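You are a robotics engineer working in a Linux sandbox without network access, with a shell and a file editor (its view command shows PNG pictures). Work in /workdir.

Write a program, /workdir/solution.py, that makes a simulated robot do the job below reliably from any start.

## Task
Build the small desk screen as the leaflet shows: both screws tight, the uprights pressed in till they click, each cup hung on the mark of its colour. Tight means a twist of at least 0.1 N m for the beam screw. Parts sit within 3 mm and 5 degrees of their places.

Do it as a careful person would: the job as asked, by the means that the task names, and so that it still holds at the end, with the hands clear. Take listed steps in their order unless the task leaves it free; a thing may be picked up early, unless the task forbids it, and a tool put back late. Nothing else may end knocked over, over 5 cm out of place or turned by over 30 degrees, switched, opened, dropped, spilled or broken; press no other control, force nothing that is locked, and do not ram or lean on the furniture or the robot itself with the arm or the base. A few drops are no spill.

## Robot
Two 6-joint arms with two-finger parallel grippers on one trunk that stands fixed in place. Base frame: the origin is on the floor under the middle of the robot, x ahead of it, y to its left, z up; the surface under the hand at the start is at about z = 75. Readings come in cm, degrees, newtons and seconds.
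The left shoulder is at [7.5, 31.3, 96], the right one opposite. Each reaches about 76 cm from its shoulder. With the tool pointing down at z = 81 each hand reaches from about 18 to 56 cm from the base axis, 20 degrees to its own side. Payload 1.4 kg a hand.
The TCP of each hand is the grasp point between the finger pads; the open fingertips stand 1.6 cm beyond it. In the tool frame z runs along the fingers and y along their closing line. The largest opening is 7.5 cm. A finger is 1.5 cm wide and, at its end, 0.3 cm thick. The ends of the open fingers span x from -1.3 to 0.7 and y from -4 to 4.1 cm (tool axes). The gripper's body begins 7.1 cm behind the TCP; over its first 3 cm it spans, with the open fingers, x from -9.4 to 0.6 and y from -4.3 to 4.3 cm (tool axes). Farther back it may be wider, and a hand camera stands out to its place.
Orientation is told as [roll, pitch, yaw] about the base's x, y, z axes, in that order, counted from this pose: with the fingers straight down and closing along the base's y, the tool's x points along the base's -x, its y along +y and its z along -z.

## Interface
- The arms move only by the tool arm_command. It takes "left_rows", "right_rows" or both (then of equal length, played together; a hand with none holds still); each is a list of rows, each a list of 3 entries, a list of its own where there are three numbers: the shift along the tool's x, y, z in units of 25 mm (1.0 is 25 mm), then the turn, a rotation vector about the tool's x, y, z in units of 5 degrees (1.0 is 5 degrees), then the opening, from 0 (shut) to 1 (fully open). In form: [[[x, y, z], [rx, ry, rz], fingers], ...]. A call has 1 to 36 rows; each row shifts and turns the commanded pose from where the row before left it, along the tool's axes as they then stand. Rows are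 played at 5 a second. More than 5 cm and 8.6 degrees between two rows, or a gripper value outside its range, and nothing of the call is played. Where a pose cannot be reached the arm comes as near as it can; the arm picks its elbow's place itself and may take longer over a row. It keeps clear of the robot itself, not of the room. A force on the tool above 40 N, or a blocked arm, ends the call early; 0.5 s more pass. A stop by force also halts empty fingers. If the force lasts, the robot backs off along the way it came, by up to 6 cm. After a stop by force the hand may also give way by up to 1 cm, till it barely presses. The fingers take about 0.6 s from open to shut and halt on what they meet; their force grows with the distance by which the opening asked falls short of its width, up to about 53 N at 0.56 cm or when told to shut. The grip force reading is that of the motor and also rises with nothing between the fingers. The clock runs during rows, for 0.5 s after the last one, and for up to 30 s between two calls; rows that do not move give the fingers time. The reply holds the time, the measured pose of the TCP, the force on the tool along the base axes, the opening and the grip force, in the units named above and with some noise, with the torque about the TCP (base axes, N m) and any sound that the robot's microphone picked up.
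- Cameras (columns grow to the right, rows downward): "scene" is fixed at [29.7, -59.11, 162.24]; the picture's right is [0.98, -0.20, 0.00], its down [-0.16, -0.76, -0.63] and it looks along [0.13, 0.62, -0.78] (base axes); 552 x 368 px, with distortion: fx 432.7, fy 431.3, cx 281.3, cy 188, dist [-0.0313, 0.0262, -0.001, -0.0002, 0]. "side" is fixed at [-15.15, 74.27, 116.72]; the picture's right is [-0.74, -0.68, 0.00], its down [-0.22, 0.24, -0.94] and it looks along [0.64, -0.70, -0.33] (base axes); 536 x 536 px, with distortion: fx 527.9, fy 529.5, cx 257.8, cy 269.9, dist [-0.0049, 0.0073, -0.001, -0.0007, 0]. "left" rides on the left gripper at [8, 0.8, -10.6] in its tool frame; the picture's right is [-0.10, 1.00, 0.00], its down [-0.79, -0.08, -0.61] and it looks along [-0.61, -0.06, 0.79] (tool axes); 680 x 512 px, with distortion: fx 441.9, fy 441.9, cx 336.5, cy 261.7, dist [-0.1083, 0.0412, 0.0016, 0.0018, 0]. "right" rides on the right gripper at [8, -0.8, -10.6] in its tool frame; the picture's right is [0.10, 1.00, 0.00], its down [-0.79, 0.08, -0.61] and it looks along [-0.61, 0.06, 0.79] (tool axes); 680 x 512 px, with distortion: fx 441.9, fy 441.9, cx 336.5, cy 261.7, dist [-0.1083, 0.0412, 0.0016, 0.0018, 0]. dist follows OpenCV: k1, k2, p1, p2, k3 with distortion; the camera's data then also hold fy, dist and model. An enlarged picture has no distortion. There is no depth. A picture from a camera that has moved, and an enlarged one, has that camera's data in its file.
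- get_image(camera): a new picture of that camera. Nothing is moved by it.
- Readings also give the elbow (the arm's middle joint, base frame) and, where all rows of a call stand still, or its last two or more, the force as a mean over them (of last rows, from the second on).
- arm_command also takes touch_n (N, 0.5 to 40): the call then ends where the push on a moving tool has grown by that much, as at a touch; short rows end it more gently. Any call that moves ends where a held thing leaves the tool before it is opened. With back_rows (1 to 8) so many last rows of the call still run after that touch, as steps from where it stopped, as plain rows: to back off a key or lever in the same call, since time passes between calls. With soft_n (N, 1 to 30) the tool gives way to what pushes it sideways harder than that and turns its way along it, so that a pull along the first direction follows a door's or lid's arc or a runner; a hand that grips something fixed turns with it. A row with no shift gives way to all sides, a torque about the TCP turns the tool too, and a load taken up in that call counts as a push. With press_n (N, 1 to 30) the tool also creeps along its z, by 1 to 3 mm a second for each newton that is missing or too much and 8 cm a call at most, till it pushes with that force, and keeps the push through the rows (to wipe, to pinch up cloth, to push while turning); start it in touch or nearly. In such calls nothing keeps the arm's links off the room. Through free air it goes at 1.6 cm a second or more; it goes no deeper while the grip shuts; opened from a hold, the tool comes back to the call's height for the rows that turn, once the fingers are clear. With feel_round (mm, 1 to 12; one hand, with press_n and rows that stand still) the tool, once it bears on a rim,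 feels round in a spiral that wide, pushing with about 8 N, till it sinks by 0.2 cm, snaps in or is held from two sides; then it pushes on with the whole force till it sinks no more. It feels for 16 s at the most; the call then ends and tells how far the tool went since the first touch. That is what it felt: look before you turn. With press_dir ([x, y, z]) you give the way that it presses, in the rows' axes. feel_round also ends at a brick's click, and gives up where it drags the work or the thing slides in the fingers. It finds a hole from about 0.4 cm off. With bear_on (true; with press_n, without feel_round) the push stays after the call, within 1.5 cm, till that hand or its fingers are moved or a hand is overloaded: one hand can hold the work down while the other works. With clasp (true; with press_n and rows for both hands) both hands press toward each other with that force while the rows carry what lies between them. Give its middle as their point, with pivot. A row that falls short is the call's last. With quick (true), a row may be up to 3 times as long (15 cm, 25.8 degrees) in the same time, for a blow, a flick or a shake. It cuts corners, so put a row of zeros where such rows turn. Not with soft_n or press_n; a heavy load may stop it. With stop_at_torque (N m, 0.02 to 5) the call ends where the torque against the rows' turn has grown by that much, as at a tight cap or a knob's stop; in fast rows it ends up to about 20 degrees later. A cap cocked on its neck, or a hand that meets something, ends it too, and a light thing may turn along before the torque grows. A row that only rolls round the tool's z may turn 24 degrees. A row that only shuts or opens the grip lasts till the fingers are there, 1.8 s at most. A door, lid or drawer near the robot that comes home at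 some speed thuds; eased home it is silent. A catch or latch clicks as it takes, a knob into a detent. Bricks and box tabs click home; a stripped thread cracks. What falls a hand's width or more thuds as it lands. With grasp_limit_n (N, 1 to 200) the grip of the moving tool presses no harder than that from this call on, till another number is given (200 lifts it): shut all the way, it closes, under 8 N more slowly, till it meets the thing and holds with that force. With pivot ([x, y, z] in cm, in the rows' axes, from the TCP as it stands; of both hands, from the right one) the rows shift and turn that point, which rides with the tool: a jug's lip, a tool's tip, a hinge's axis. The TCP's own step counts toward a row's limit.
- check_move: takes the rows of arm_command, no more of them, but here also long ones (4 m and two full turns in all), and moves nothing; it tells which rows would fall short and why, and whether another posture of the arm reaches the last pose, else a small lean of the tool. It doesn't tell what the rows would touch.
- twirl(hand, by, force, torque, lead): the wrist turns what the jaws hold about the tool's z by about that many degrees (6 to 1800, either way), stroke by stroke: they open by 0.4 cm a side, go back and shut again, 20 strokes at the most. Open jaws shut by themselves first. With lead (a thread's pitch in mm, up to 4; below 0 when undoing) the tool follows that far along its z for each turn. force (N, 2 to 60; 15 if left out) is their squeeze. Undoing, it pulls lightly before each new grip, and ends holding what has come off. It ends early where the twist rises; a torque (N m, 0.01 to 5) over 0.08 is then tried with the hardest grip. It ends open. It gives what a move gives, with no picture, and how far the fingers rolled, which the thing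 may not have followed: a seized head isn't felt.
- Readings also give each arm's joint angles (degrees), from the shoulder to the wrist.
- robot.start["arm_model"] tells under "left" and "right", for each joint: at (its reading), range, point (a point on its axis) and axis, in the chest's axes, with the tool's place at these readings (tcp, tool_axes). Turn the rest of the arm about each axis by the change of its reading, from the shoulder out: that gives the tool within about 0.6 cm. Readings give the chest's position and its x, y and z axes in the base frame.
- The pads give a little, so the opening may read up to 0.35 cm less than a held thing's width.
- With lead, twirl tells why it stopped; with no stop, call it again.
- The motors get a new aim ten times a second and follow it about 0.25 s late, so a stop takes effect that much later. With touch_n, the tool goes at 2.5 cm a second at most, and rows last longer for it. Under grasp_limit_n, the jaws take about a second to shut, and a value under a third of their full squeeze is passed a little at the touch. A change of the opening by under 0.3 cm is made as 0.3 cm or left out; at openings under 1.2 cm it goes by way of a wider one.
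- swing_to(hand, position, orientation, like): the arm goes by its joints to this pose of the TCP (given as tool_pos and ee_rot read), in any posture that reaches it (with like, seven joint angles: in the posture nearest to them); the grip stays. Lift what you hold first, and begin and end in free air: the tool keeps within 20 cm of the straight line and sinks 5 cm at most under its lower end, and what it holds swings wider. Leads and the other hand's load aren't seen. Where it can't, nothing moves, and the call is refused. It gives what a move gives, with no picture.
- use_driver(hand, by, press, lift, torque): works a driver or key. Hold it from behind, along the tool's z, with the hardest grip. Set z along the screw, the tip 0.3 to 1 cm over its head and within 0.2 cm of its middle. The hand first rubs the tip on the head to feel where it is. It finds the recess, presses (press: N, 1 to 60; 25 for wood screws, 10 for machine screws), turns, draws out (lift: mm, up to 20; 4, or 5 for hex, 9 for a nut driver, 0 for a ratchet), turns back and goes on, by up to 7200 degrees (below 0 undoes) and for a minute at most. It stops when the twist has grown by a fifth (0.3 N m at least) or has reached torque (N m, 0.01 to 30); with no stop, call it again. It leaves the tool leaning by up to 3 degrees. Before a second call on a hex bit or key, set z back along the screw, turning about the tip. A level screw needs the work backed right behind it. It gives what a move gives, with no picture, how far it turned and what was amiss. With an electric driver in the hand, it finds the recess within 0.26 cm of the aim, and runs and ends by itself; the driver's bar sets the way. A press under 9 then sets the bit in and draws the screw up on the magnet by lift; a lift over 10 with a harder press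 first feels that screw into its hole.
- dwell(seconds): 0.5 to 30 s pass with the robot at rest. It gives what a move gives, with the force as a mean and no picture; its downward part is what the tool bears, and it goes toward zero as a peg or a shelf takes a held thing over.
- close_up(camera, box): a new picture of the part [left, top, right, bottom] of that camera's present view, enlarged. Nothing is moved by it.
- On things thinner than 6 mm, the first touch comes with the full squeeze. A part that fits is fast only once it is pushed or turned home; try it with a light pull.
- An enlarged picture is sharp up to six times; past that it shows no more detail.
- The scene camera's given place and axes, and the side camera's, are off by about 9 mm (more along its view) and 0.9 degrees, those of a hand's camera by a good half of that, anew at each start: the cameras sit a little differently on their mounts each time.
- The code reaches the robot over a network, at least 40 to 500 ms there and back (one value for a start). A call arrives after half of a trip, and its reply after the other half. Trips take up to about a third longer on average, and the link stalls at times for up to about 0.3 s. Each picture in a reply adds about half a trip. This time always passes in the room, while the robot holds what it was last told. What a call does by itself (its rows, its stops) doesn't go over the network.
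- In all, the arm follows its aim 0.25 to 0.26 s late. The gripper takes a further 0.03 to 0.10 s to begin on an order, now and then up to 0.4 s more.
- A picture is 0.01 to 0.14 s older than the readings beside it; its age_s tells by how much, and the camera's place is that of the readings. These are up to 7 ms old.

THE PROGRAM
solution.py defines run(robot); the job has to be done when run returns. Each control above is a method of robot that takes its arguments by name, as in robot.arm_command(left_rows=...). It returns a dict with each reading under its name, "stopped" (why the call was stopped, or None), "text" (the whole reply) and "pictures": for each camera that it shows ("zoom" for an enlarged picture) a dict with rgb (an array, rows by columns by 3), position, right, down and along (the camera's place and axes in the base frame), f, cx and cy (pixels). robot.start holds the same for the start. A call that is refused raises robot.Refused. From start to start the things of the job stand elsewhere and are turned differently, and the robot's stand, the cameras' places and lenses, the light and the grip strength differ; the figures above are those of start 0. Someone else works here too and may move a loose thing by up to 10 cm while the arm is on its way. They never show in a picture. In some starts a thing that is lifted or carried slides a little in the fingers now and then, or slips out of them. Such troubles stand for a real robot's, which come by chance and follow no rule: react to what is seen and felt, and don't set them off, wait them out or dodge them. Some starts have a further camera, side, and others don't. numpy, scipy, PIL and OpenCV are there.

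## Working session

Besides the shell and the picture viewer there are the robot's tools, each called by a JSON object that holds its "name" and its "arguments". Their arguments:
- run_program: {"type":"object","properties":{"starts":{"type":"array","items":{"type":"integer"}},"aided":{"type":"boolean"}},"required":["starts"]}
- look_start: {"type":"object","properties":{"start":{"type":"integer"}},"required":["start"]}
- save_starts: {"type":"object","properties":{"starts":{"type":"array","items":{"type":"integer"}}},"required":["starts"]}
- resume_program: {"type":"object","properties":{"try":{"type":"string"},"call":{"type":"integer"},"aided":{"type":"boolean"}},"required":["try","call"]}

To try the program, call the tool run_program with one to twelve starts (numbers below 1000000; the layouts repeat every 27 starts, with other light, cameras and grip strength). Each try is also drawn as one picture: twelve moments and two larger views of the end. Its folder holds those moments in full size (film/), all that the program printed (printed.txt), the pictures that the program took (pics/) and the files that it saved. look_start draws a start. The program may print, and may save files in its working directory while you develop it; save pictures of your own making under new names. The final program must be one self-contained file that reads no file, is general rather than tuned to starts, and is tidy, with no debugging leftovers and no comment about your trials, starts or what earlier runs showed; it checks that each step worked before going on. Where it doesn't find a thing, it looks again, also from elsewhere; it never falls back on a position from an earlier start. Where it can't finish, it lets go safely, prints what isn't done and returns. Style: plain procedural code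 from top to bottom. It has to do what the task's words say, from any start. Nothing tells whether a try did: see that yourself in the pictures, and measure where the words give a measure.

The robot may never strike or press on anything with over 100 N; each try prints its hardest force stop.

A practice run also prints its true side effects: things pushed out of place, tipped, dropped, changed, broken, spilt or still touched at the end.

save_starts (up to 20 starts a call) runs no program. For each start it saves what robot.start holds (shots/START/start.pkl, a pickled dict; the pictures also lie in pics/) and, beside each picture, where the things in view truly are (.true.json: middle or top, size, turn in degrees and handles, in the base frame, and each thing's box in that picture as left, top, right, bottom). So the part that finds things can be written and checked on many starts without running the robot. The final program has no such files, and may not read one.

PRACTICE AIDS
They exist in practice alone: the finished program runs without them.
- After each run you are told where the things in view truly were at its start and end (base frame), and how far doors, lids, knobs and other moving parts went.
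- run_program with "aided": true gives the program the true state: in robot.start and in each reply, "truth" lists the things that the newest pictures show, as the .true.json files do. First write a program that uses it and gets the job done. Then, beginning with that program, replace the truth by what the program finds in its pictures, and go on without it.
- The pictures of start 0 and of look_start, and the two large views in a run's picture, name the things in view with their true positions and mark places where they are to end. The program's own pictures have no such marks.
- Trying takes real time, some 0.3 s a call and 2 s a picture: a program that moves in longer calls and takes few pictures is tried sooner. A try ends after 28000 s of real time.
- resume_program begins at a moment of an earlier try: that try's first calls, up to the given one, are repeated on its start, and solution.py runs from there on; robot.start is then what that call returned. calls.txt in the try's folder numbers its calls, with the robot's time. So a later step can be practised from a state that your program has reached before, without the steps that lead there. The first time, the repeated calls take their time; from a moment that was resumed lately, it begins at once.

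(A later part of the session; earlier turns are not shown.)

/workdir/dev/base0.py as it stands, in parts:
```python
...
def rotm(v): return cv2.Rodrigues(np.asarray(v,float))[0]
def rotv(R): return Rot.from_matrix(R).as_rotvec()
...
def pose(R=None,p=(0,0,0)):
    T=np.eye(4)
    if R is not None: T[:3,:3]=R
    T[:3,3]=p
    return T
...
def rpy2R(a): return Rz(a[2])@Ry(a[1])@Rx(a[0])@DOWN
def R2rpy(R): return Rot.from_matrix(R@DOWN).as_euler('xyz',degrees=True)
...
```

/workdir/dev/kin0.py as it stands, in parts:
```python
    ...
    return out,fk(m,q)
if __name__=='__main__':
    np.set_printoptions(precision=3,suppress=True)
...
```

{"name": "run_program", "arguments": {"starts": [4], "aided": true}}

```text
start 4: the program ran to its end; ended at 88 s after 78 calls; force stops 0; side effects: none; picture: runs/004_start4/film.png
truly, at the start (base frame, cm): screen foot middle [61.5, 7.0, 77.4], turned -90.0 degrees; round spacer middle [71.1, 33.2, 76.5], turned -178.0 degrees; round spacer middle [60.2, 36.7, 76.5], turned 161.0 degrees; short beam middle [41.7, -14.0, 76.2], turned -93.0 degrees; felt slat middle [34.3, 28.8, 77.8], turned -85.0 degrees; felt slat middle [38.1, 29.1, 77.8], turned -85.0 degrees; felt slat middle [30.5, 28.5, 77.8], turned -85.0 degrees; top rail middle [27.7, -11.8, 75.7], turned -90.0 degrees; pen cup middle [50.4, -11.6, 79.4], turned -80.0 degrees; clip cup middle [50.3, -20.8, 77.7], turned -109.0 degrees; note cup middle [50.4, -35.5, 78.4], turned -93.0 degrees; beam screw middle [48.5, 30.3, 77.2], turned 176.0 degrees; grooved upright middle [52.1, 39.5, 84.5], turned -94.0 degrees; beam screw middle [48.2, 26.3, 77.2], turned 176.0 degrees; grooved upright middle [51.7, 33.6, 84.5], turned -94.0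 degrees; slat rest middle [34.3, 28.8, 76.0], turned -85.0 degrees
truly, at the end (base frame, cm): screen foot middle [61.5, 7.0, 77.4], turned -90.0 degrees; round spacer middle [71.1, 33.2, 76.5], turned -178.0 degrees; round spacer middle [60.2, 36.7, 76.5], turned 161.0 degrees; short beam middle [41.7, -14.0, 76.2], turned -93.0 degrees; felt slat middle [34.3, 28.8, 77.8], turned -85.0 degrees; felt slat middle [38.1, 29.1, 77.8], turned -85.0 degrees; felt slat middle [30.5, 28.5, 77.8], turned -85.0 degrees; top rail middle [27.7, -11.8, 75.7], turned -90.0 degrees; pen cup middle [50.4, -11.6, 79.4], turned -80.0 degrees; clip cup middle [50.3, -20.8, 77.7], turned -109.0 degrees; note cup middle [50.4, -35.5, 78.4], turned -93.0 degrees; beam screw middle [48.5, 30.3, 77.2], turned 176.0 degrees; grooved upright middle [52.1, 39.5, 84.5], turned -94.0 degrees; beam screw middle [48.2, 26.3, 77.2], turned 176.0 degrees; grooved upright middle [51.7, 33.6, 84.5], turned -94.0 degrees; slat rest middle [34.3, 28.8, 76.0], turned -85.0 degrees
0] [42.54, 19.91, 99.72] [0.5, -7.6, -89.6] [-0.1   0.88 -0.54 -0.78  0.58  0.53]
15 left [48, 22, 100] [25, -20, -90] [48.1, 22.09, 99.7] [23.8, -19.3, -89.1] [-0.11  1.25 -1.31  1.22  0.68  0.3 ]
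skip left [45, 25, 100] [-20, -20, -60] -17.068593896695035
skip left [35, 10, 100] [-20, 0, -90] -23.25145453449622
skip left [42, 5, 98] [-30, -10, -60] -24.435749974556273
16 left [40, 25, 100] [0, -10, 60] [39.64, 24.64, 100.01] [-0.4, -9.5, 59.0] [-0.34 -0.92  1.19 -0.49 -0.64 -0.64]
skip left [45, 30, 100] [10, -20, 70] -8.57094245176691
17 left [28, 20, 96] [0, 15, -20] [28.56, 19.96, 96.4] [0.6, 13.0, -19.4] [ 0.18 -0.62 -0.95 -0.4   0.65  0.53]
18 left [28, 35, 100] [0, 0, -40] [28.12, 34.89, 100.22] [0.2, 0.1, -39.7] [-0.29  0.2  -0.73  0.43  0.2   0.69]
19 left [25, 45, 100] [0, 0, 0] [24.48, 44.81, 99.83] [0.0, 0.7, -0.7] [-0.06 -0.75  1.22  0.04  0.4  -0.64]
20 right [30, -30, 102] [0, -5, 0] [30.15, -30.07, 101.99] [-0.2, -4.3, 0.3] [ 0.    0.86 -0.76  0.6  -0.1   0.3 ]
21 right [40, -30, 104] [0, -20, 0] [39.18, -30.02, 103.88] [-0.2, -19.1, 0.3] [ 0.   -0.98  1.26  0.72 -0.1   0.2 ]
22 right [38, -15, 100] [0, -5, 20] [37.77, -14.95, 99.97] [0.2, -5.2, 20.4] [ 0.18 -0.73  1.08 -0.57  0.21  0.21]
23 right [45, -10, 104] [0, -20, 30] [44.78, -10.57, 104.48] [-0.6, -20.4, 29.2] [-0.35 -1.5   1.29 -0.22 -0.71 -0.48]
skip right [35, 0, 100] [0, -5, 0] -4.835718597345334
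skip right [45, 0, 100] [0, -20, 0] -5.1081045059100205
24 right [52, -8, 100] [0, -35, 15] [51.87, -8.07, 99.78] [0.1, -33.9, 15.7] [-0.24  0.7  -1.04  1.25  0.71  0.63]
25 right [42, -20, 100] [0, -8, 90] [42.57, -19.88, 99.67] [-0.6, -7.4, 89.7] [ 0.2   0.88 -0.44 -0.88 -0.78 -0.53]
26 right [48, -22, 100] [-25, -20, 90] [48.01, -21.98, 99.46] [-23.7, -19.2, 89.5] [ 0.21  1.25 -0.81  1.02 -0.58  0.  ]
skip right [45, -25, 100] [20, -20, 60] -17.068593896695035
skip right [35, -10, 100] [20, 0, 90] -23.25145453449622
skip right [42, -5, 98] [30, -10, 60] -24.435749974556273
27 right [40, -25, 100] [0, -10, -60] [39.75, -24.56, 100.14] [0.6, -9.4, -59.2] [ 0.44 -0.72  0.69 -0.29  0.84  0.44]
skip right [45, -30, 100] [-10, -20, -70] -8.57094245176691
28 right [28, -20, 96] [0, 15, 20] [28.59, -19.92, 96.37] [-0.6, 13.0, 19.4] [-0.08 -0.62 -0.75 -0.6  -0.65 -0.53]
29 right [28, -35, 100] [0, 0, 40] [28.04, -34.86, 100.25] [0.1, 0.2, 39.7] [ 0.29  0.4  -0.93  0.73 -0.   -0.59]
30 right [25, -45, 100] [0, 0, 0] [24.55, -44.84, 99.97] [0.0, 0.6, 0.7] [ 0.06 -0.65  0.82  0.34 -0.3   0.64]
```

```bash
cd /workdir; ls runs runs/004*; cat runs/004*/printed.txt | cut -c1-220
```

```text
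runs:
002_start7
003_start0
004_start4

runs/004_start4:
calls.txt
film
film.png
log.pkl
pics
printed.txt
solution.py
3.81 3.81 0.1
1.08 1.08 0.1
0.0 0.0 40.5
7.49 7.49 0.1
9 left [30, 30, 102] [0, -5, 0] [29.92, 30.05, 101.31] [0.0, -3.6, -0.5] [ 0.1   0.86  0.84 -0.3  -0.1  -0.5 ]
10 left [40, 30, 104] [0, -20, 0] [39.17, 30.16, 103.82] [0.2, -18.9, -0.3] [ 0.2  -0.88  1.26  0.72  0.1  -0.4 ]
11 left [38, 15, 100] [0, -5, -20] [37.82, 14.88, 99.87] [-0.3, -5.2, -20.7] [-0.18 -0.63  1.08 -0.67 -0.31 -0.51]
12 left [45, 10, 104] [0, -20, -30] [44.58, 10.58, 104.19] [0.4, -19.7, -29.0] [ 0.25 -1.5   1.89 -0.12  0.61  0.68]
skip left [35, 0, 100] [0, -5, 0] -4.835718597345334
skip left [45, 0, 100] [0, -20, 0] -5.1081045059100205
13 left [52, 8, 100] [0, -35, -15] [51.87, 7.96, 100.78] [-0.5, -35.5, -15.3] [ 0.14 -0.6  -0.64  0.65 -0.61 -0.43]
14 left [42, 20, 100] [0, -8, -90] [42.54, 19.91, 99.72] [0.5, -7.6, -89.6] [-0.1   0.88 -0.54 -0.78  0.58  0.53]
15 left [48, 22, 100] [25, -20, -90] [48.1, 22.09, 99.7] [23.8, -19.3, -89.1] [-0.11  1.25 -1.31  1.22  0.68  0.3 ]
skip left [45, 25, 100] [-20, -20, -60] -17.068593896695035
skip left [35, 10, 100] [-20, 0, -90] -23.25145453449622
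skip left [42, 5, 98] [-30, -10, -60] -24.435749974556273
16 left [40, 25, 100] [0, -10, 60] [39.64, 24.64, 100.01] [-0.4, -9.5, 59.0] [-0.34 -0.92  1.19 -0.49 -0.64 -0.64]
skip left [45, 30, 100] [10, -20, 70] -8.57094245176691
17 left [28, 20, 96] [0, 15, -20] [28.56, 19.96, 96.4] [0.6, 13.0, -19.4] [ 0.18 -0.62 -0.95 -0.4   0.65  0.53]
18 left [28, 35, 100] [0, 0, -40] [28.12, 34.89, 100.22] [0.2, 0.1, -39.7] [-0.29  0.2  -0.73  0.43  0.2   0.69]
19 left [25, 45, 100] [0, 0, 0] [24.48, 44.81, 99.83] [0.0, 0.7, -0.7] [-0.06 -0.75  1.22  0.04  0.4  -0.64]
20 right [30, -30, 102] [0, -5, 0] [30.15, -30.07, 101.99] [-0.2, -4.3, 0.3] [ 0.    0.86 -0.76  0.6  -0.1   0.3 ]
21 right [40, -30, 104] [0, -20, 0] [39.18, -30.02, 103.88] [-0.2, -19.1, 0.3] [ 0.   -0.98  1.26  0.72 -0.1   0.2 ]
22 right [38, -15, 100] [0, -5, 20] [37.77, -14.95, 99.97] [0.2, -5.2, 20.4] [ 0.18 -0.73  1.08 -0.57  0.21  0.21]
23 right [45, -10, 104] [0, -20, 30] [44.78, -10.57, 104.48] [-0.6, -20.4, 29.2] [-0.35 -1.5   1.29 -0.22 -0.71 -0.48]
skip right [35, 0, 100] [0, -5, 0] -4.835718597345334
skip right [45, 0, 100] [0, -20, 0] -5.1081045059100205
24 right [52, -8, 100] [0, -35, 15] [51.87, -8.07, 99.78] [0.1, -33.9, 15.7] [-0.24  0.7  -1.04  1.25  0.71  0.63]
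25 right [42, -20, 100] [0, -8, 90] [42.57, -19.88, 99.67] [-0.6, -7.4, 89.7] [ 0.2   0.88 -0.44 -0.88 -0.78 -0.53]
26 right [48, -22, 100] [-25, -20, 90] [48.01, -21.98, 99.46] [-23.7, -19.2, 89.5] [ 0.21  1.25 -0.81  1.02 -0.58  0.  ]
skip right [45, -25, 100] [20, -20, 60] -17.068593896695035
skip right [35, -10, 100] [20, 0, 90] -23.25145453449622
skip right [42, -5, 98] [30, -10, 60] -24.435749974556273
27 right [40, -25, 100] [0, -10, -60] [39.75, -24.56, 100.14] [0.6, -9.4, -59.2] [ 0.44 -0.72  0.69 -0.29  0.84  0.44]
skip right [45, -30, 100] [-10, -20, -70] -8.57094245176691
28 right [28, -20, 96] [0, 15, 20] [28.59, -19.92, 96.37] [-0.6, 13.0, 19.4] [-0.08 -0.62 -0.75 -0.6  -0.65 -0.53]
29 right [28, -35, 100] [0, 0, 40] [28.04, -34.86, 100.25] [0.1, 0.2, 39.7] [ 0.29  0.4  -0.93  0.73 -0.   -0.59]
30 right [25, -45, 100] [0, 0, 0] [24.55, -44.84, 99.97] [0.0, 0.6, 0.7] [ 0.06 -0.65  0.82  0.34 -0.3   0.64]
```

```bash
cd /workdir/dev && cat > mont.py <<'EOF'
import sys,cv2,numpy as np,glob
def mont(files,cols,w,out='/tmp/g.png',gain=1.0):
    ims=[]
    for f in files:
        im=cv2.imread(f) if isinstance(f,str) else f
        h=int(w*512/680); im=cv2.resize(im,(w,h),interpolation=cv2.INTER_AREA if im.shape[1]>w else cv2.INTER_CUBIC)
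        if gain!=1: im=(255*(im/255.)**(1/gain)).astype(np.uint8)
        if isinstance(f,str): cv2.putText(im,f.split('/')[-1][:-4],(3,14),0,0.45,(0,255,255),1)
        ims.append(im)
    while len(ims)%cols: ims.append(np.zeros_like(ims[0]))
    cv2.imwrite(out,np.vstack([np.hstack(ims[i:i+cols]) for i in range(0,len(ims),cols)]))
if __name__=='__main__':
    run=glob.glob(f'/workdir/runs/{int(sys.argv[1]):03d}_*')[0]
    cols,w=int(sys.argv[2]),int(sys.argv[3])
    ids=[]
    for a in sys.argv[4].split(','):
        if '-' in a: x,y=a.split('-'); ids+=range(int(x),int(y)+1)
        else: ids.append(int(a))
    mont([glob.glob(f'{run}/pics/{i:03d}_*.png')[0] for i in ids],cols,w,gain=float(sys.argv[5]) if len(sys.argv)>5 else 1)
EOF
python3 mont.py 4 4 440 1,3,5,7,9-20
```

```text
Traceback (most recent call last):
  File "/workdir/dev/mont.py", line 19, in <module>
    mont([glob.glob(f'{run}/pics/{i:03d}_*.png')[0] for i in ids],cols,w,gain=float(sys.argv[5]) if len(sys.argv)>5 else 1)
          ~~~~~~~~~~~~~~~~~~~~~~~~~~~~~~~~~~~~~~^^^
IndexError: list index out of range
```

View /tmp/g.png

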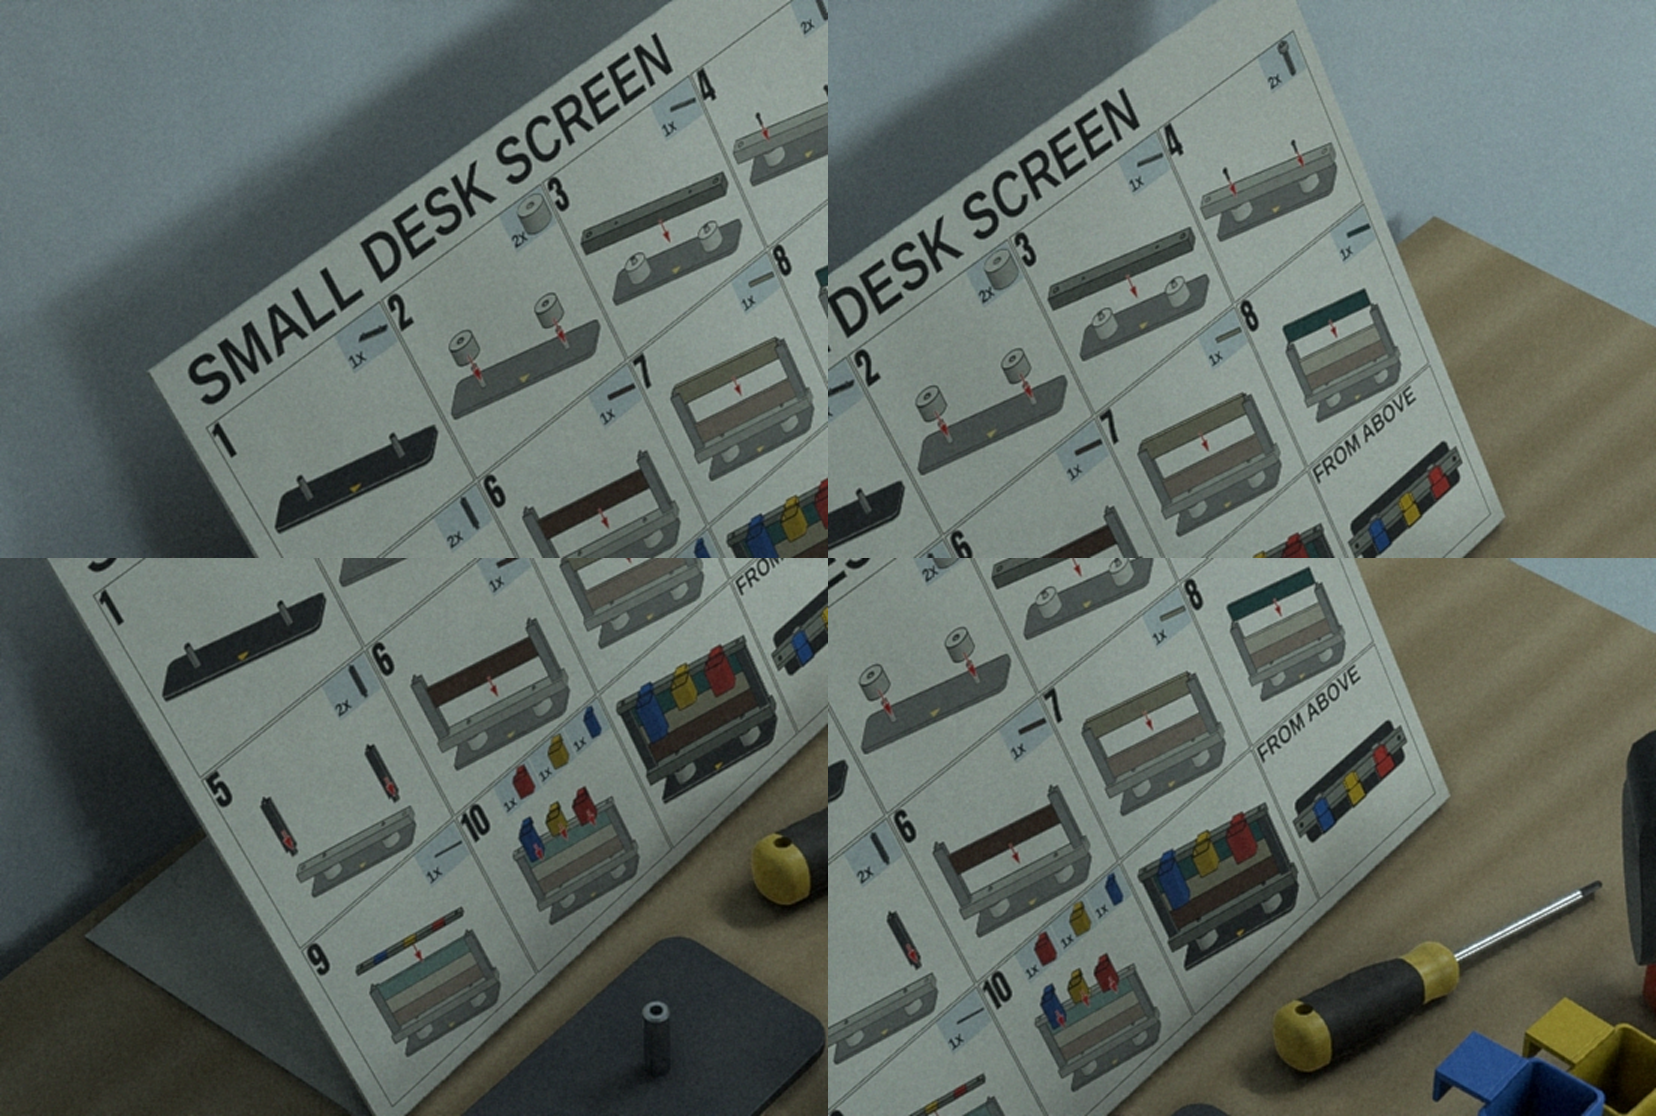

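```bash
cd /workdir/dev; ls ../runs/004*/pics | grep png | tr '\n' ' '; cat > mont.py <<'EOF'
import sys,cv2,numpy as np,glob
def mont(files,cols,w,out='/tmp/g.png',gain=1.0):
    ims=[]
    for f in files:
        im=cv2.imread(f) if isinstance(f,str) else f
        h=int(w*512/680); im=cv2.resize(im,(w,h),interpolation=cv2.INTER_AREA if im.shape[1]>w else cv2.INTER_CUBIC)
        if gain!=1: im=(255*(im/255.)**(1/gain)).astype(np.uint8)
        if isinstance(f,str): cv2.putText(im,f.split('/')[-1][:-4],(3,14),0,0.45,(0,255,255),1)
        ims.append(im)
    while len(ims)%cols: ims.append(np.zeros_like(ims[0]))
    cv2.imwrite(out,np.vstack([np.hstack(ims[i:i+cols]) for i in range(0,len(ims),cols)]))
def picfiles(n):
    run=glob.glob(f'/workdir/runs/{int(n):03d}_*')[0]
    return sorted([f for f in glob.glob(f'{run}/pics/*.png') if '/000_' not in f],key=lambda f:int(f.split('/')[-1].split('_')[0]))
if __name__=='__main__':
    import os
    if os.path.exists('/tmp/g.png'): os.remove('/tmp/g.png')
    fs=picfiles(sys.argv[1])
    cols,w=int(sys.argv[2]),int(sys.argv[3])
    ids=[]
    for a in sys.argv[4].split(','):
        if '-' in a: x,y=a.split('-'); ids+=range(int(x),int(y)+1)
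        else: ids.append(int(a))
    mont([fs[i] for i in ids],cols,w,gain=float(sys.argv[5]) if len(sys.argv)>5 else 1)
EOF
python3 mont.py 4 4 440 0,2,4,6,8-19
```

```text
000_left.png 000_right.png 000_scene.png 000_side.png 002_left.png 003_right.png 005_left.png 007_right.png 009_left.png 010_right.png 013_left.png 014_right.png 017_left.png 021_left.png 024_left.png 028_left.png 032_left.png 035_left.png 039_left.png 043_left.png 046_left.png 050_left.png 053_left.png 057_right.png 061_right.png 064_right.png 068_right.png 071_right.png 075_right.png 078_right.png 082_right.png 086_right.png 089_right.png 093_right.png 
```

View /tmp/g.png

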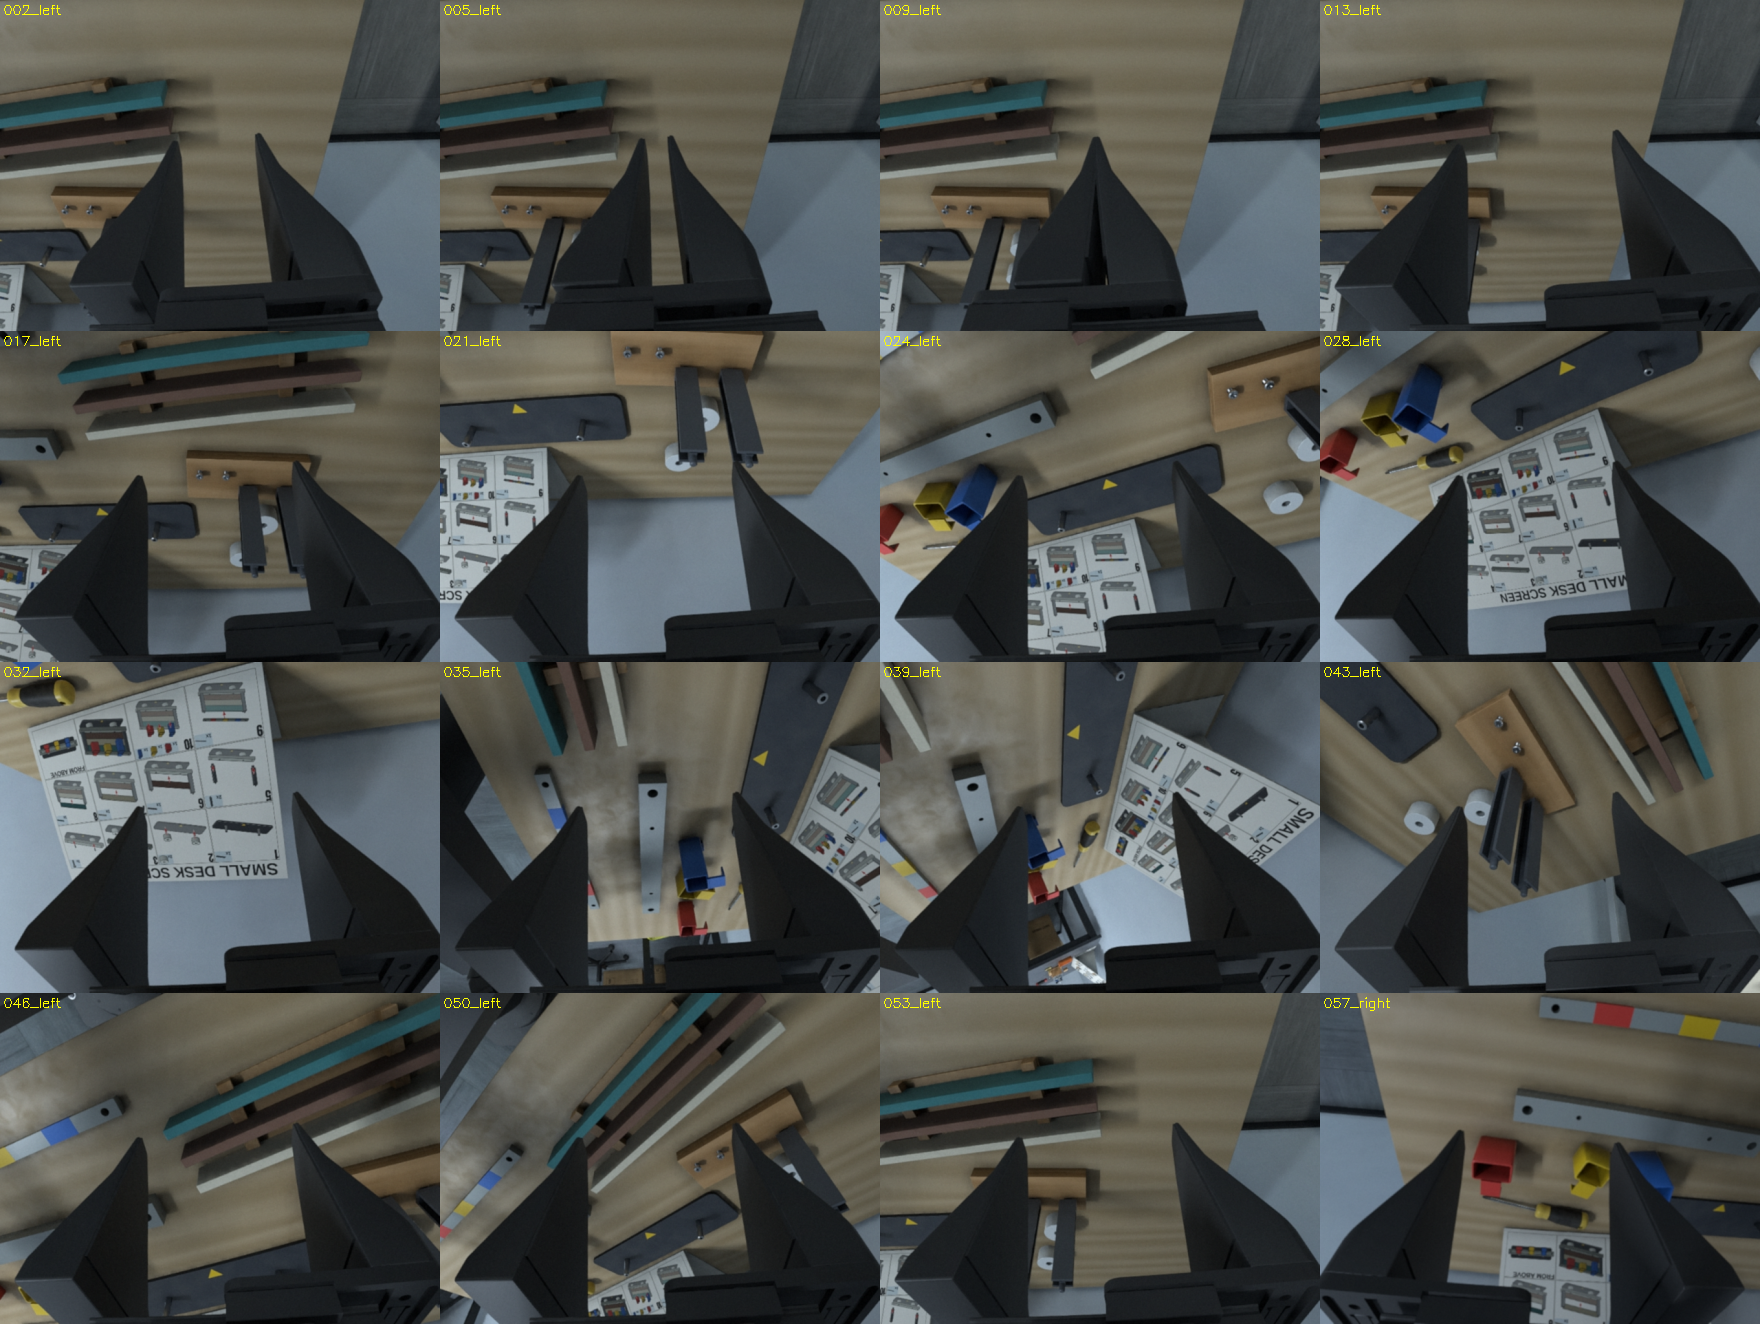

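```bash
cd /workdir/dev; cat base0.py > ../solution.py; cat >> ../solution.py <<'EOF'
LOG=[]
def pic(robot,r,h,box=None):
    g=robot.get_image(camera=h) if box is None else robot.close_up(camera=h,box=[int(b) for b in box])
    p=list(g['pictures'].values())[0]
    LOG.append(dict(cam=h,box=box,pic=p,read={k:v for k,v in r.items() if k not in('pictures','truth')},truth=g.get('truth')))
def go(robot,h,p,rpy,zs=()):
    r=robot.swing_to(hand=h,position=list(map(float,p)),orientation=list(map(float,rpy)))
    r=robot.dwell(seconds=0.5)
    pic(robot,r,h)
    for x,y,w in zs: pic(robot,r,h,[max(0,x-w/2),max(0,y-w*.376),min(680,x+w/2),min(512,y+w*.376)])
    return r
def run(robot):
    h='left'
    go(robot,h,[30,30,102],[0,-5,0],[(130,110,160),(340,225,110)])
    go(robot,h,[40,30,104],[0,-20,0],[(445,180,130),(440,70,150)])
    go(robot,h,[38,15,100],[0,-5,-20],[(220,140,150),(570,88,110),(620,255,110)])
    go(robot,h,[45,10,104],[0,-20,-30],[(120,130,200),(500,50,110)])
    go(robot,h,[52,8,100],[0,-35,-15],[(150,130,200),(310,90,200),(170,200,200),(330,170,200)])
    go(robot,h,[42,20,100],[0,-8,-90],[(400,330,170),(330,200,130)])
    go(robot,h,[40,25,100],[0,-10,60],[(295,115,110),(310,310,150),(600,100,160)])
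    go(robot,h,[25,45,100],[0,0,0])
    h='right'
    go(robot,h,[30,-30,102],[0,-5,0],[(270,210,140),(400,50,170)])
    go(robot,h,[40,-25,100],[0,-10,-60])
    go(robot,h,[42,-20,100],[0,-8,90])
    pickle.dump(LOG,open('log.pkl','wb'))
EOF
```

```text
(no output)
```

{"name": "run_program", "arguments": {"starts": [4], "aided": true}}

```text
start 4: the program ran to its end; ended at 50 s after 53 calls; force stops 0; side effects: none; picture: runs/005_start4/film.png
truly, at the start (base frame, cm): screen foot middle [61.5, 7.0, 77.4], turned -90.0 degrees; round spacer middle [71.1, 33.2, 76.5], turned -178.0 degrees; round spacer middle [60.2, 36.7, 76.5], turned 161.0 degrees; short beam middle [41.7, -14.0, 76.2], turned -93.0 degrees; felt slat middle [34.3, 28.8, 77.8], turned -85.0 degrees; felt slat middle [38.1, 29.1, 77.8], turned -85.0 degrees; felt slat middle [30.5, 28.5, 77.8], turned -85.0 degrees; top rail middle [27.7, -11.8, 75.7], turned -90.0 degrees; pen cup middle [50.4, -11.6, 79.4], turned -80.0 degrees; clip cup middle [50.3, -20.8, 77.7], turned -109.0 degrees; note cup middle [50.4, -35.5, 78.4], turned -93.0 degrees; beam screw middle [48.5, 30.3, 77.2], turned 176.0 degrees; grooved upright middle [52.1, 39.5, 84.5], turned -94.0 degrees; beam screw middle [48.2, 26.3, 77.2], turned 176.0 degrees; grooved upright middle [51.7, 33.6, 84.5], turned -94.0 degrees; slat rest middle [34.3, 28.8, 76.0], turned -85.0 degrees
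truly, at the end (base frame, cm): screen foot middle [61.5, 7.0, 77.4], turned -90.0 degrees; round spacer middle [71.1, 33.2, 76.5], turned -178.0 degrees; round spacer middle [60.2, 36.7, 76.5], turned 161.0 degrees; short beam middle [41.7, -14.0, 76.2], turned -93.0 degrees; felt slat middle [34.3, 28.8, 77.8], turned -85.0 degrees; felt slat middle [38.1, 29.1, 77.8], turned -85.0 degrees; felt slat middle [30.5, 28.5, 77.8], turned -85.0 degrees; top rail middle [27.7, -11.8, 75.7], turned -90.0 degrees; pen cup middle [50.4, -11.6, 79.4], turned -80.0 degrees; clip cup middle [50.3, -20.8, 77.7], turned -109.0 degrees; note cup middle [50.4, -35.5, 78.4], turned -93.0 degrees; beam screw middle [48.5, 30.3, 77.2], turned 176.0 degrees; grooved upright middle [52.1, 39.5, 84.5], turned -94.0 degrees; beam screw middle [48.2, 26.3, 77.2], turned 176.0 degrees; grooved upright middle [51.7, 33.6, 84.5], turned -94.0 degrees; slat rest middle [34.3, 28.8, 76.0], turned -85.0 degrees
```

```bash
cd /workdir/dev; python3 mont.py 5 4 480 1,2,4,5,7,8,9,11,12,19,20,22,23,24,27,28 1.4; cp /tmp/g.png /tmp/g2.png;  python3 mont.py 5 2 800 14-17 1.3
```

```text
(no output)
```

View /tmp/g2.png

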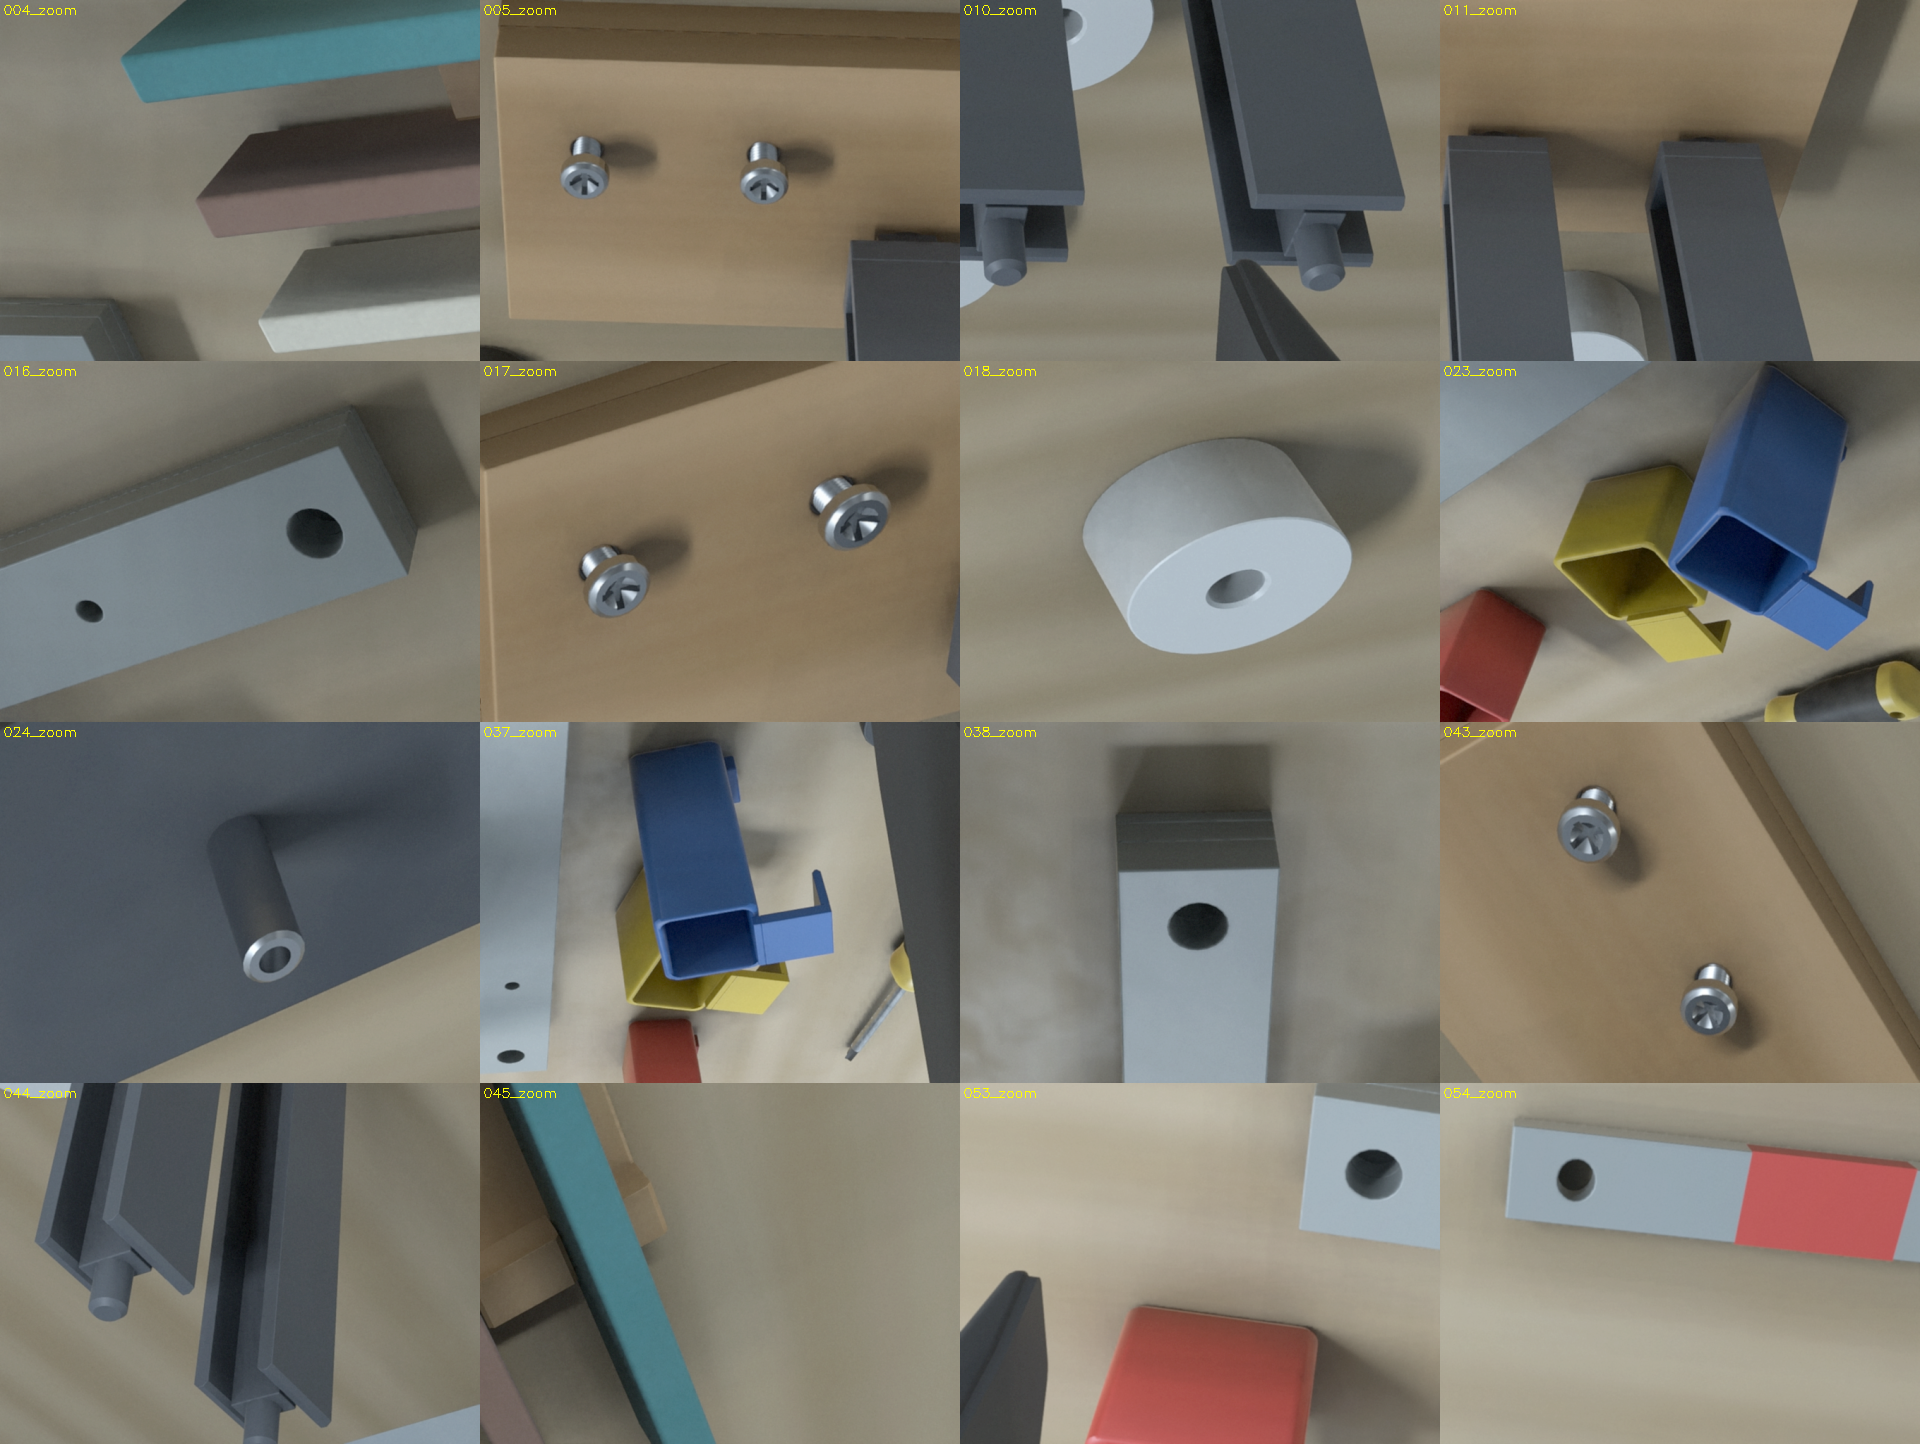

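View /tmp/g.png

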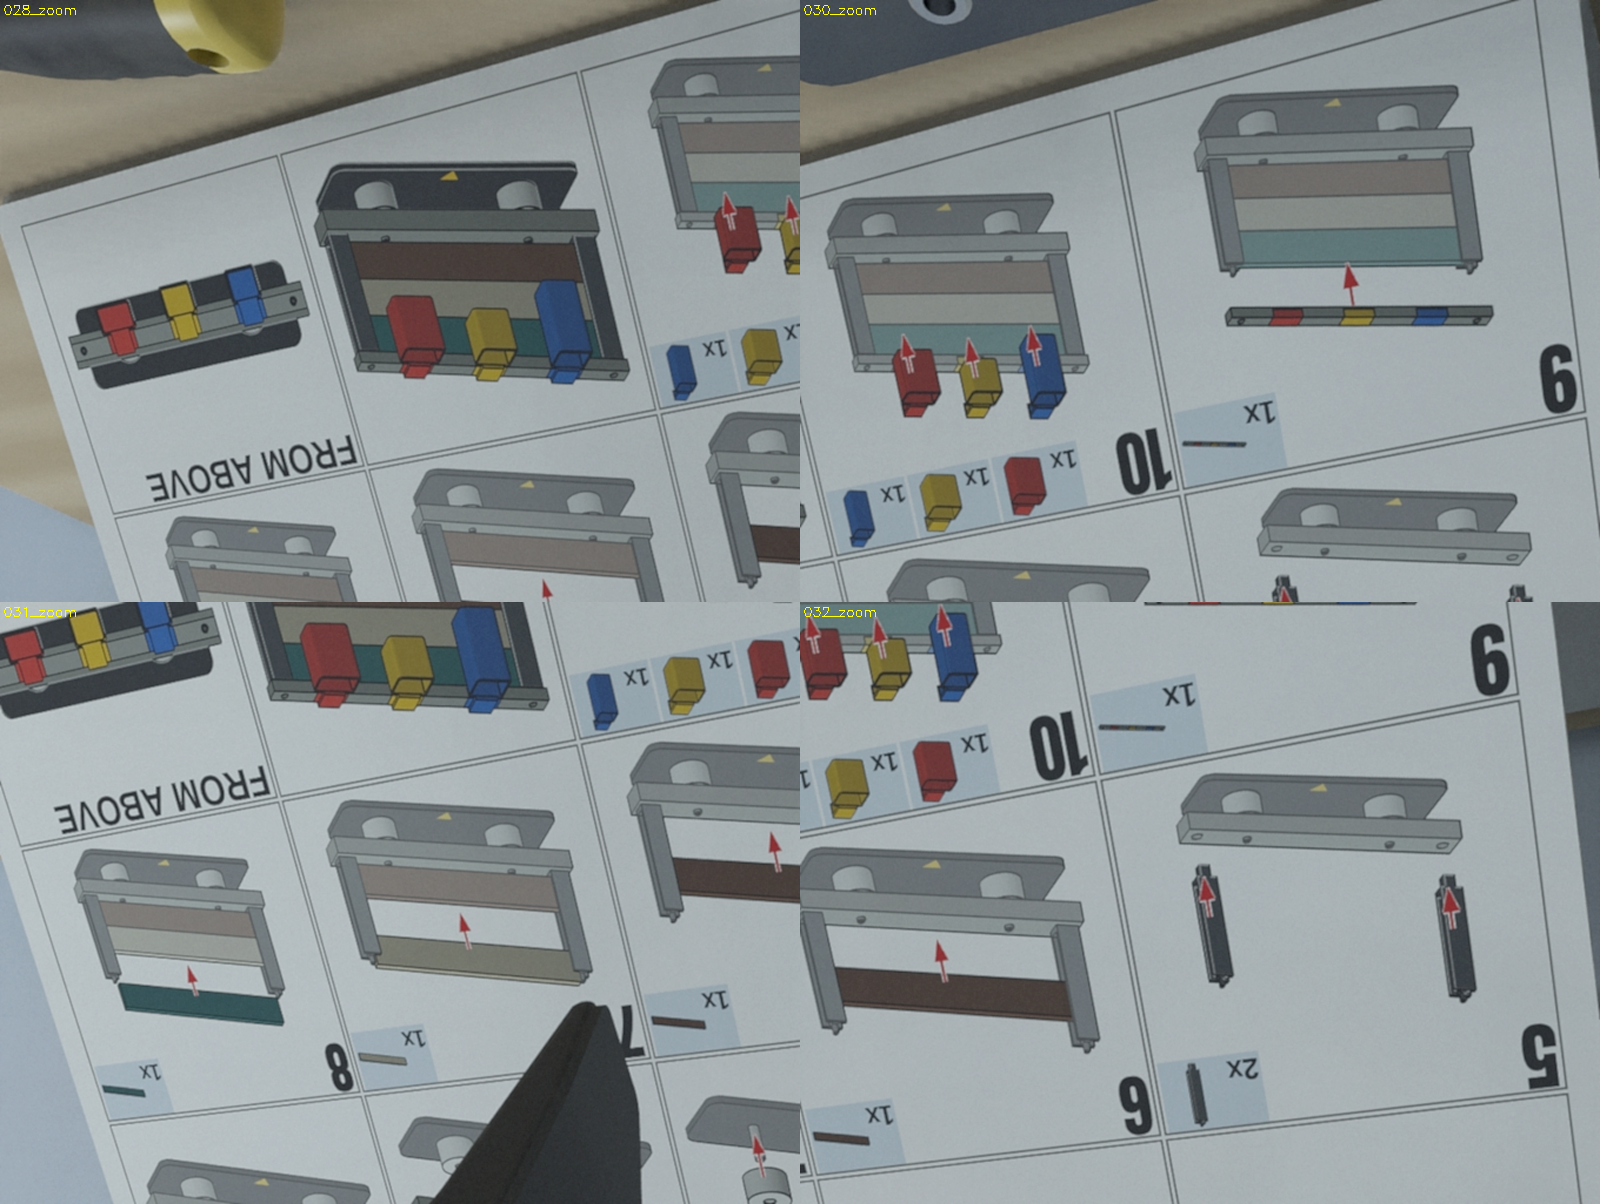

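```bash
cd /workdir/dev; cat >> base0.py <<'EOF'
CMD={};GRIP={'left':1,'right':1}
def rows_to(h,T,step=1.5,turn=4.0,g=None,n=None):
    A=CMD[h]; d=T[:3,3]-A[:3,3]; w=rotv(A[:3,:3].T@T[:3,:3])
    n=n or max(1,int(np.ceil(max(np.linalg.norm(d)/step,np.degrees(np.linalg.norm(w))/turn))))
    if g is not None: GRIP[h]=g
    rows=[];R=A[:3,:3]
    for i in range(n):
        rows.append([(R.T@d/n/2.5).tolist(),(np.degrees(w)/n/5).tolist(),GRIP[h]]); R=R@rotm(w/n)
    CMD[h]=T.copy()
    return rows
def show(tag,r,h):
    print(tag,r['time'],r[h+'_tool_pos'],r[h+'_ee_rot'],r[h+'_ft_force'],r[h+'_opening'],r[h+'_finger_force'],r['stopped'] or '',r.get('sound',''))
def mv(robot,h,T,tag='',step=1.5,g=None,n=None,**k):
    r=robot.arm_command(**{h+'_rows':rows_to(h,T,step,g=g,n=n)},**k); show(tag,r,h); return r
def sw(robot,h,T):
    r=robot.swing_to(hand=h,position=T[:3,3].tolist(),orientation=R2rpy(T[:3,:3]).tolist()); CMD[h]=T.copy(); return r
EOF
cat base0.py > ../solution.py; cat >> ../solution.py <<'EOF'
def run(robot):
    h='left'
    R=rpy2R([0,-30,-10])
    P=lambda x,y,z:pose(R,[x,y,z])
    sw(robot,h,P(50,17,98))
    mv(robot,h,P(58.5,17,84),g=0.6); robot.get_image(camera=h)
    mv(robot,h,P(61.3,17,78.6),step=0.7); robot.get_image(camera=h)
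    mv(robot,h,CMD[h],g=0,n=5); robot.get_image(camera=h)
    for i in range(1,5):
        mv(robot,h,P(61.3,17+2*i,78.6),step=0.5)
    robot.get_image(camera=h)
    for i in range(1,4):
        mv(robot,h,P(61.3,25,78.6+i),step=0.5)
    robot.get_image(camera='scene')
    mv(robot,h,P(61.3,24.5,78.6),step=0.5)
    mv(robot,h,CMD[h],g=0.6,n=5)
    mv(robot,h,P(58.5,22,86))
    mv(robot,h,P(50,17,98))
EOF
```

```text
(no output)
```

{"name": "run_program", "arguments": {"starts": [4], "aided": true}}

```text
start 4: the program ran to its end; ended at 33 s after 20 calls; force stops 0; side effects: none; picture: runs/006_start4/film.png
truly, at the start (base frame, cm): screen foot middle [61.5, 7.0, 77.4], turned -90.0 degrees; round spacer middle [71.1, 33.2, 76.5], turned -178.0 degrees; round spacer middle [60.2, 36.7, 76.5], turned 161.0 degrees; short beam middle [41.7, -14.0, 76.2], turned -93.0 degrees; felt slat middle [34.3, 28.8, 77.8], turned -85.0 degrees; felt slat middle [38.1, 29.1, 77.8], turned -85.0 degrees; felt slat middle [30.5, 28.5, 77.8], turned -85.0 degrees; top rail middle [27.7, -11.8, 75.7], turned -90.0 degrees; pen cup middle [50.4, -11.6, 79.4], turned -80.0 degrees; clip cup middle [50.3, -20.8, 77.7], turned -109.0 degrees; note cup middle [50.4, -35.5, 78.4], turned -93.0 degrees; beam screw middle [48.5, 30.3, 77.2], turned 176.0 degrees; grooved upright middle [52.1, 39.5, 84.5], turned -94.0 degrees; beam screw middle [48.2, 26.3, 77.2], turned 176.0 degrees; grooved upright middle [51.7, 33.6, 84.5], turned -94.0 degrees; slat rest middle [34.3, 28.8, 76.0], turned -85.0 degrees
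truly, at the end (base frame, cm): screen foot middle [61.2, 7.9, 77.4], turned -89.0 degrees; round spacer middle [71.1, 33.2, 76.5], turned -178.0 degrees; round spacer middle [60.2, 36.7, 76.5], turned 161.0 degrees; short beam middle [41.7, -14.0, 76.2], turned -93.0 degrees; felt slat middle [34.3, 28.8, 77.8], turned -85.0 degrees; felt slat middle [38.1, 29.1, 77.8], turned -85.0 degrees; felt slat middle [30.5, 28.5, 77.8], turned -85.0 degrees; top rail middle [27.7, -11.8, 75.7], turned -90.0 degrees; pen cup middle [50.4, -11.6, 79.4], turned -80.0 degrees; clip cup middle [50.3, -20.8, 77.7], turned -109.0 degrees; note cup middle [50.4, -35.5, 78.4], turned -93.0 degrees; beam screw middle [48.5, 30.3, 77.2], turned 176.0 degrees; grooved upright middle [52.1, 39.5, 84.5], turned -94.0 degrees; beam screw middle [48.2, 26.3, 77.2], turned 176.0 degrees; grooved upright middle [51.7, 33.6, 84.5], turned -94.0 degrees; fittings block middle [50.2, 33.4, 76.1], turned -94.0 degrees
 4.6 [57.47, 16.99, 84.15] [0.3, -28.6, -9.7] [-6.3, 2.0, -1.3] 4.51 0.0  
 8.0 [60.5, 16.86, 79.09] [0.5, -29.0, -9.6] [-7.1, 2.1, 0.7] 4.51 0.1  
 10.8 [60.72, 17.29, 79.15] [1.1, -29.1, -10.0] [-7.4, 2.5, 1.0] 1.19 52.8  
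 13.1 [60.73, 17.55, 79.16] [0.7, -29.1, -11.4] [1.9, -4.0, 1.0] 1.19 53.1  
 14.8 [60.8, 17.78, 79.08] [-1.5, -29.8, -12.3] [3.5, -7.2, 3.6] 1.23 52.8  
 16.5 [60.83, 17.95, 79.04] [-4.1, -30.5, -13.0] [4.1, -9.8, 2.9] 1.26 52.8  
 18.1 [60.84, 18.1, 78.98] [-6.8, -31.2, -13.6] [5.1, -11.5, 1.5] 1.29 52.5  
 20.0 [60.85, 18.1, 79.0] [-7.0, -31.3, -13.6] [3.4, -13.2, -1.7] 1.29 52.8  
 21.3 [60.86, 18.1, 79.03] [-7.0, -31.3, -13.7] [3.4, -12.7, -4.4] 1.29 53.1  
 22.6 [60.6, 18.64, 79.11] [-6.8, -30.5, -14.0] [4.0, -11.6, -8.4] 1.29 52.9  
 25.4 [60.41, 18.95, 79.09] [-6.5, -30.0, -14.0] [2.3, -8.4, 2.1] 1.26 52.8  
 27.5 [60.71, 20.33, 78.84] [-6.2, -30.2, -11.8] [2.2, -5.2, 1.4] 4.51 3.8  
 29.6 [59.15, 21.9, 85.14] [-0.4, -30.8, -10.6] [6.4, -0.9, -0.2] 4.48 0.0  
 32.7 [50.41, 16.84, 97.03] [-0.5, -30.0, -10.6] [2.4, -1.4, -1.2] 4.48 0.0
```

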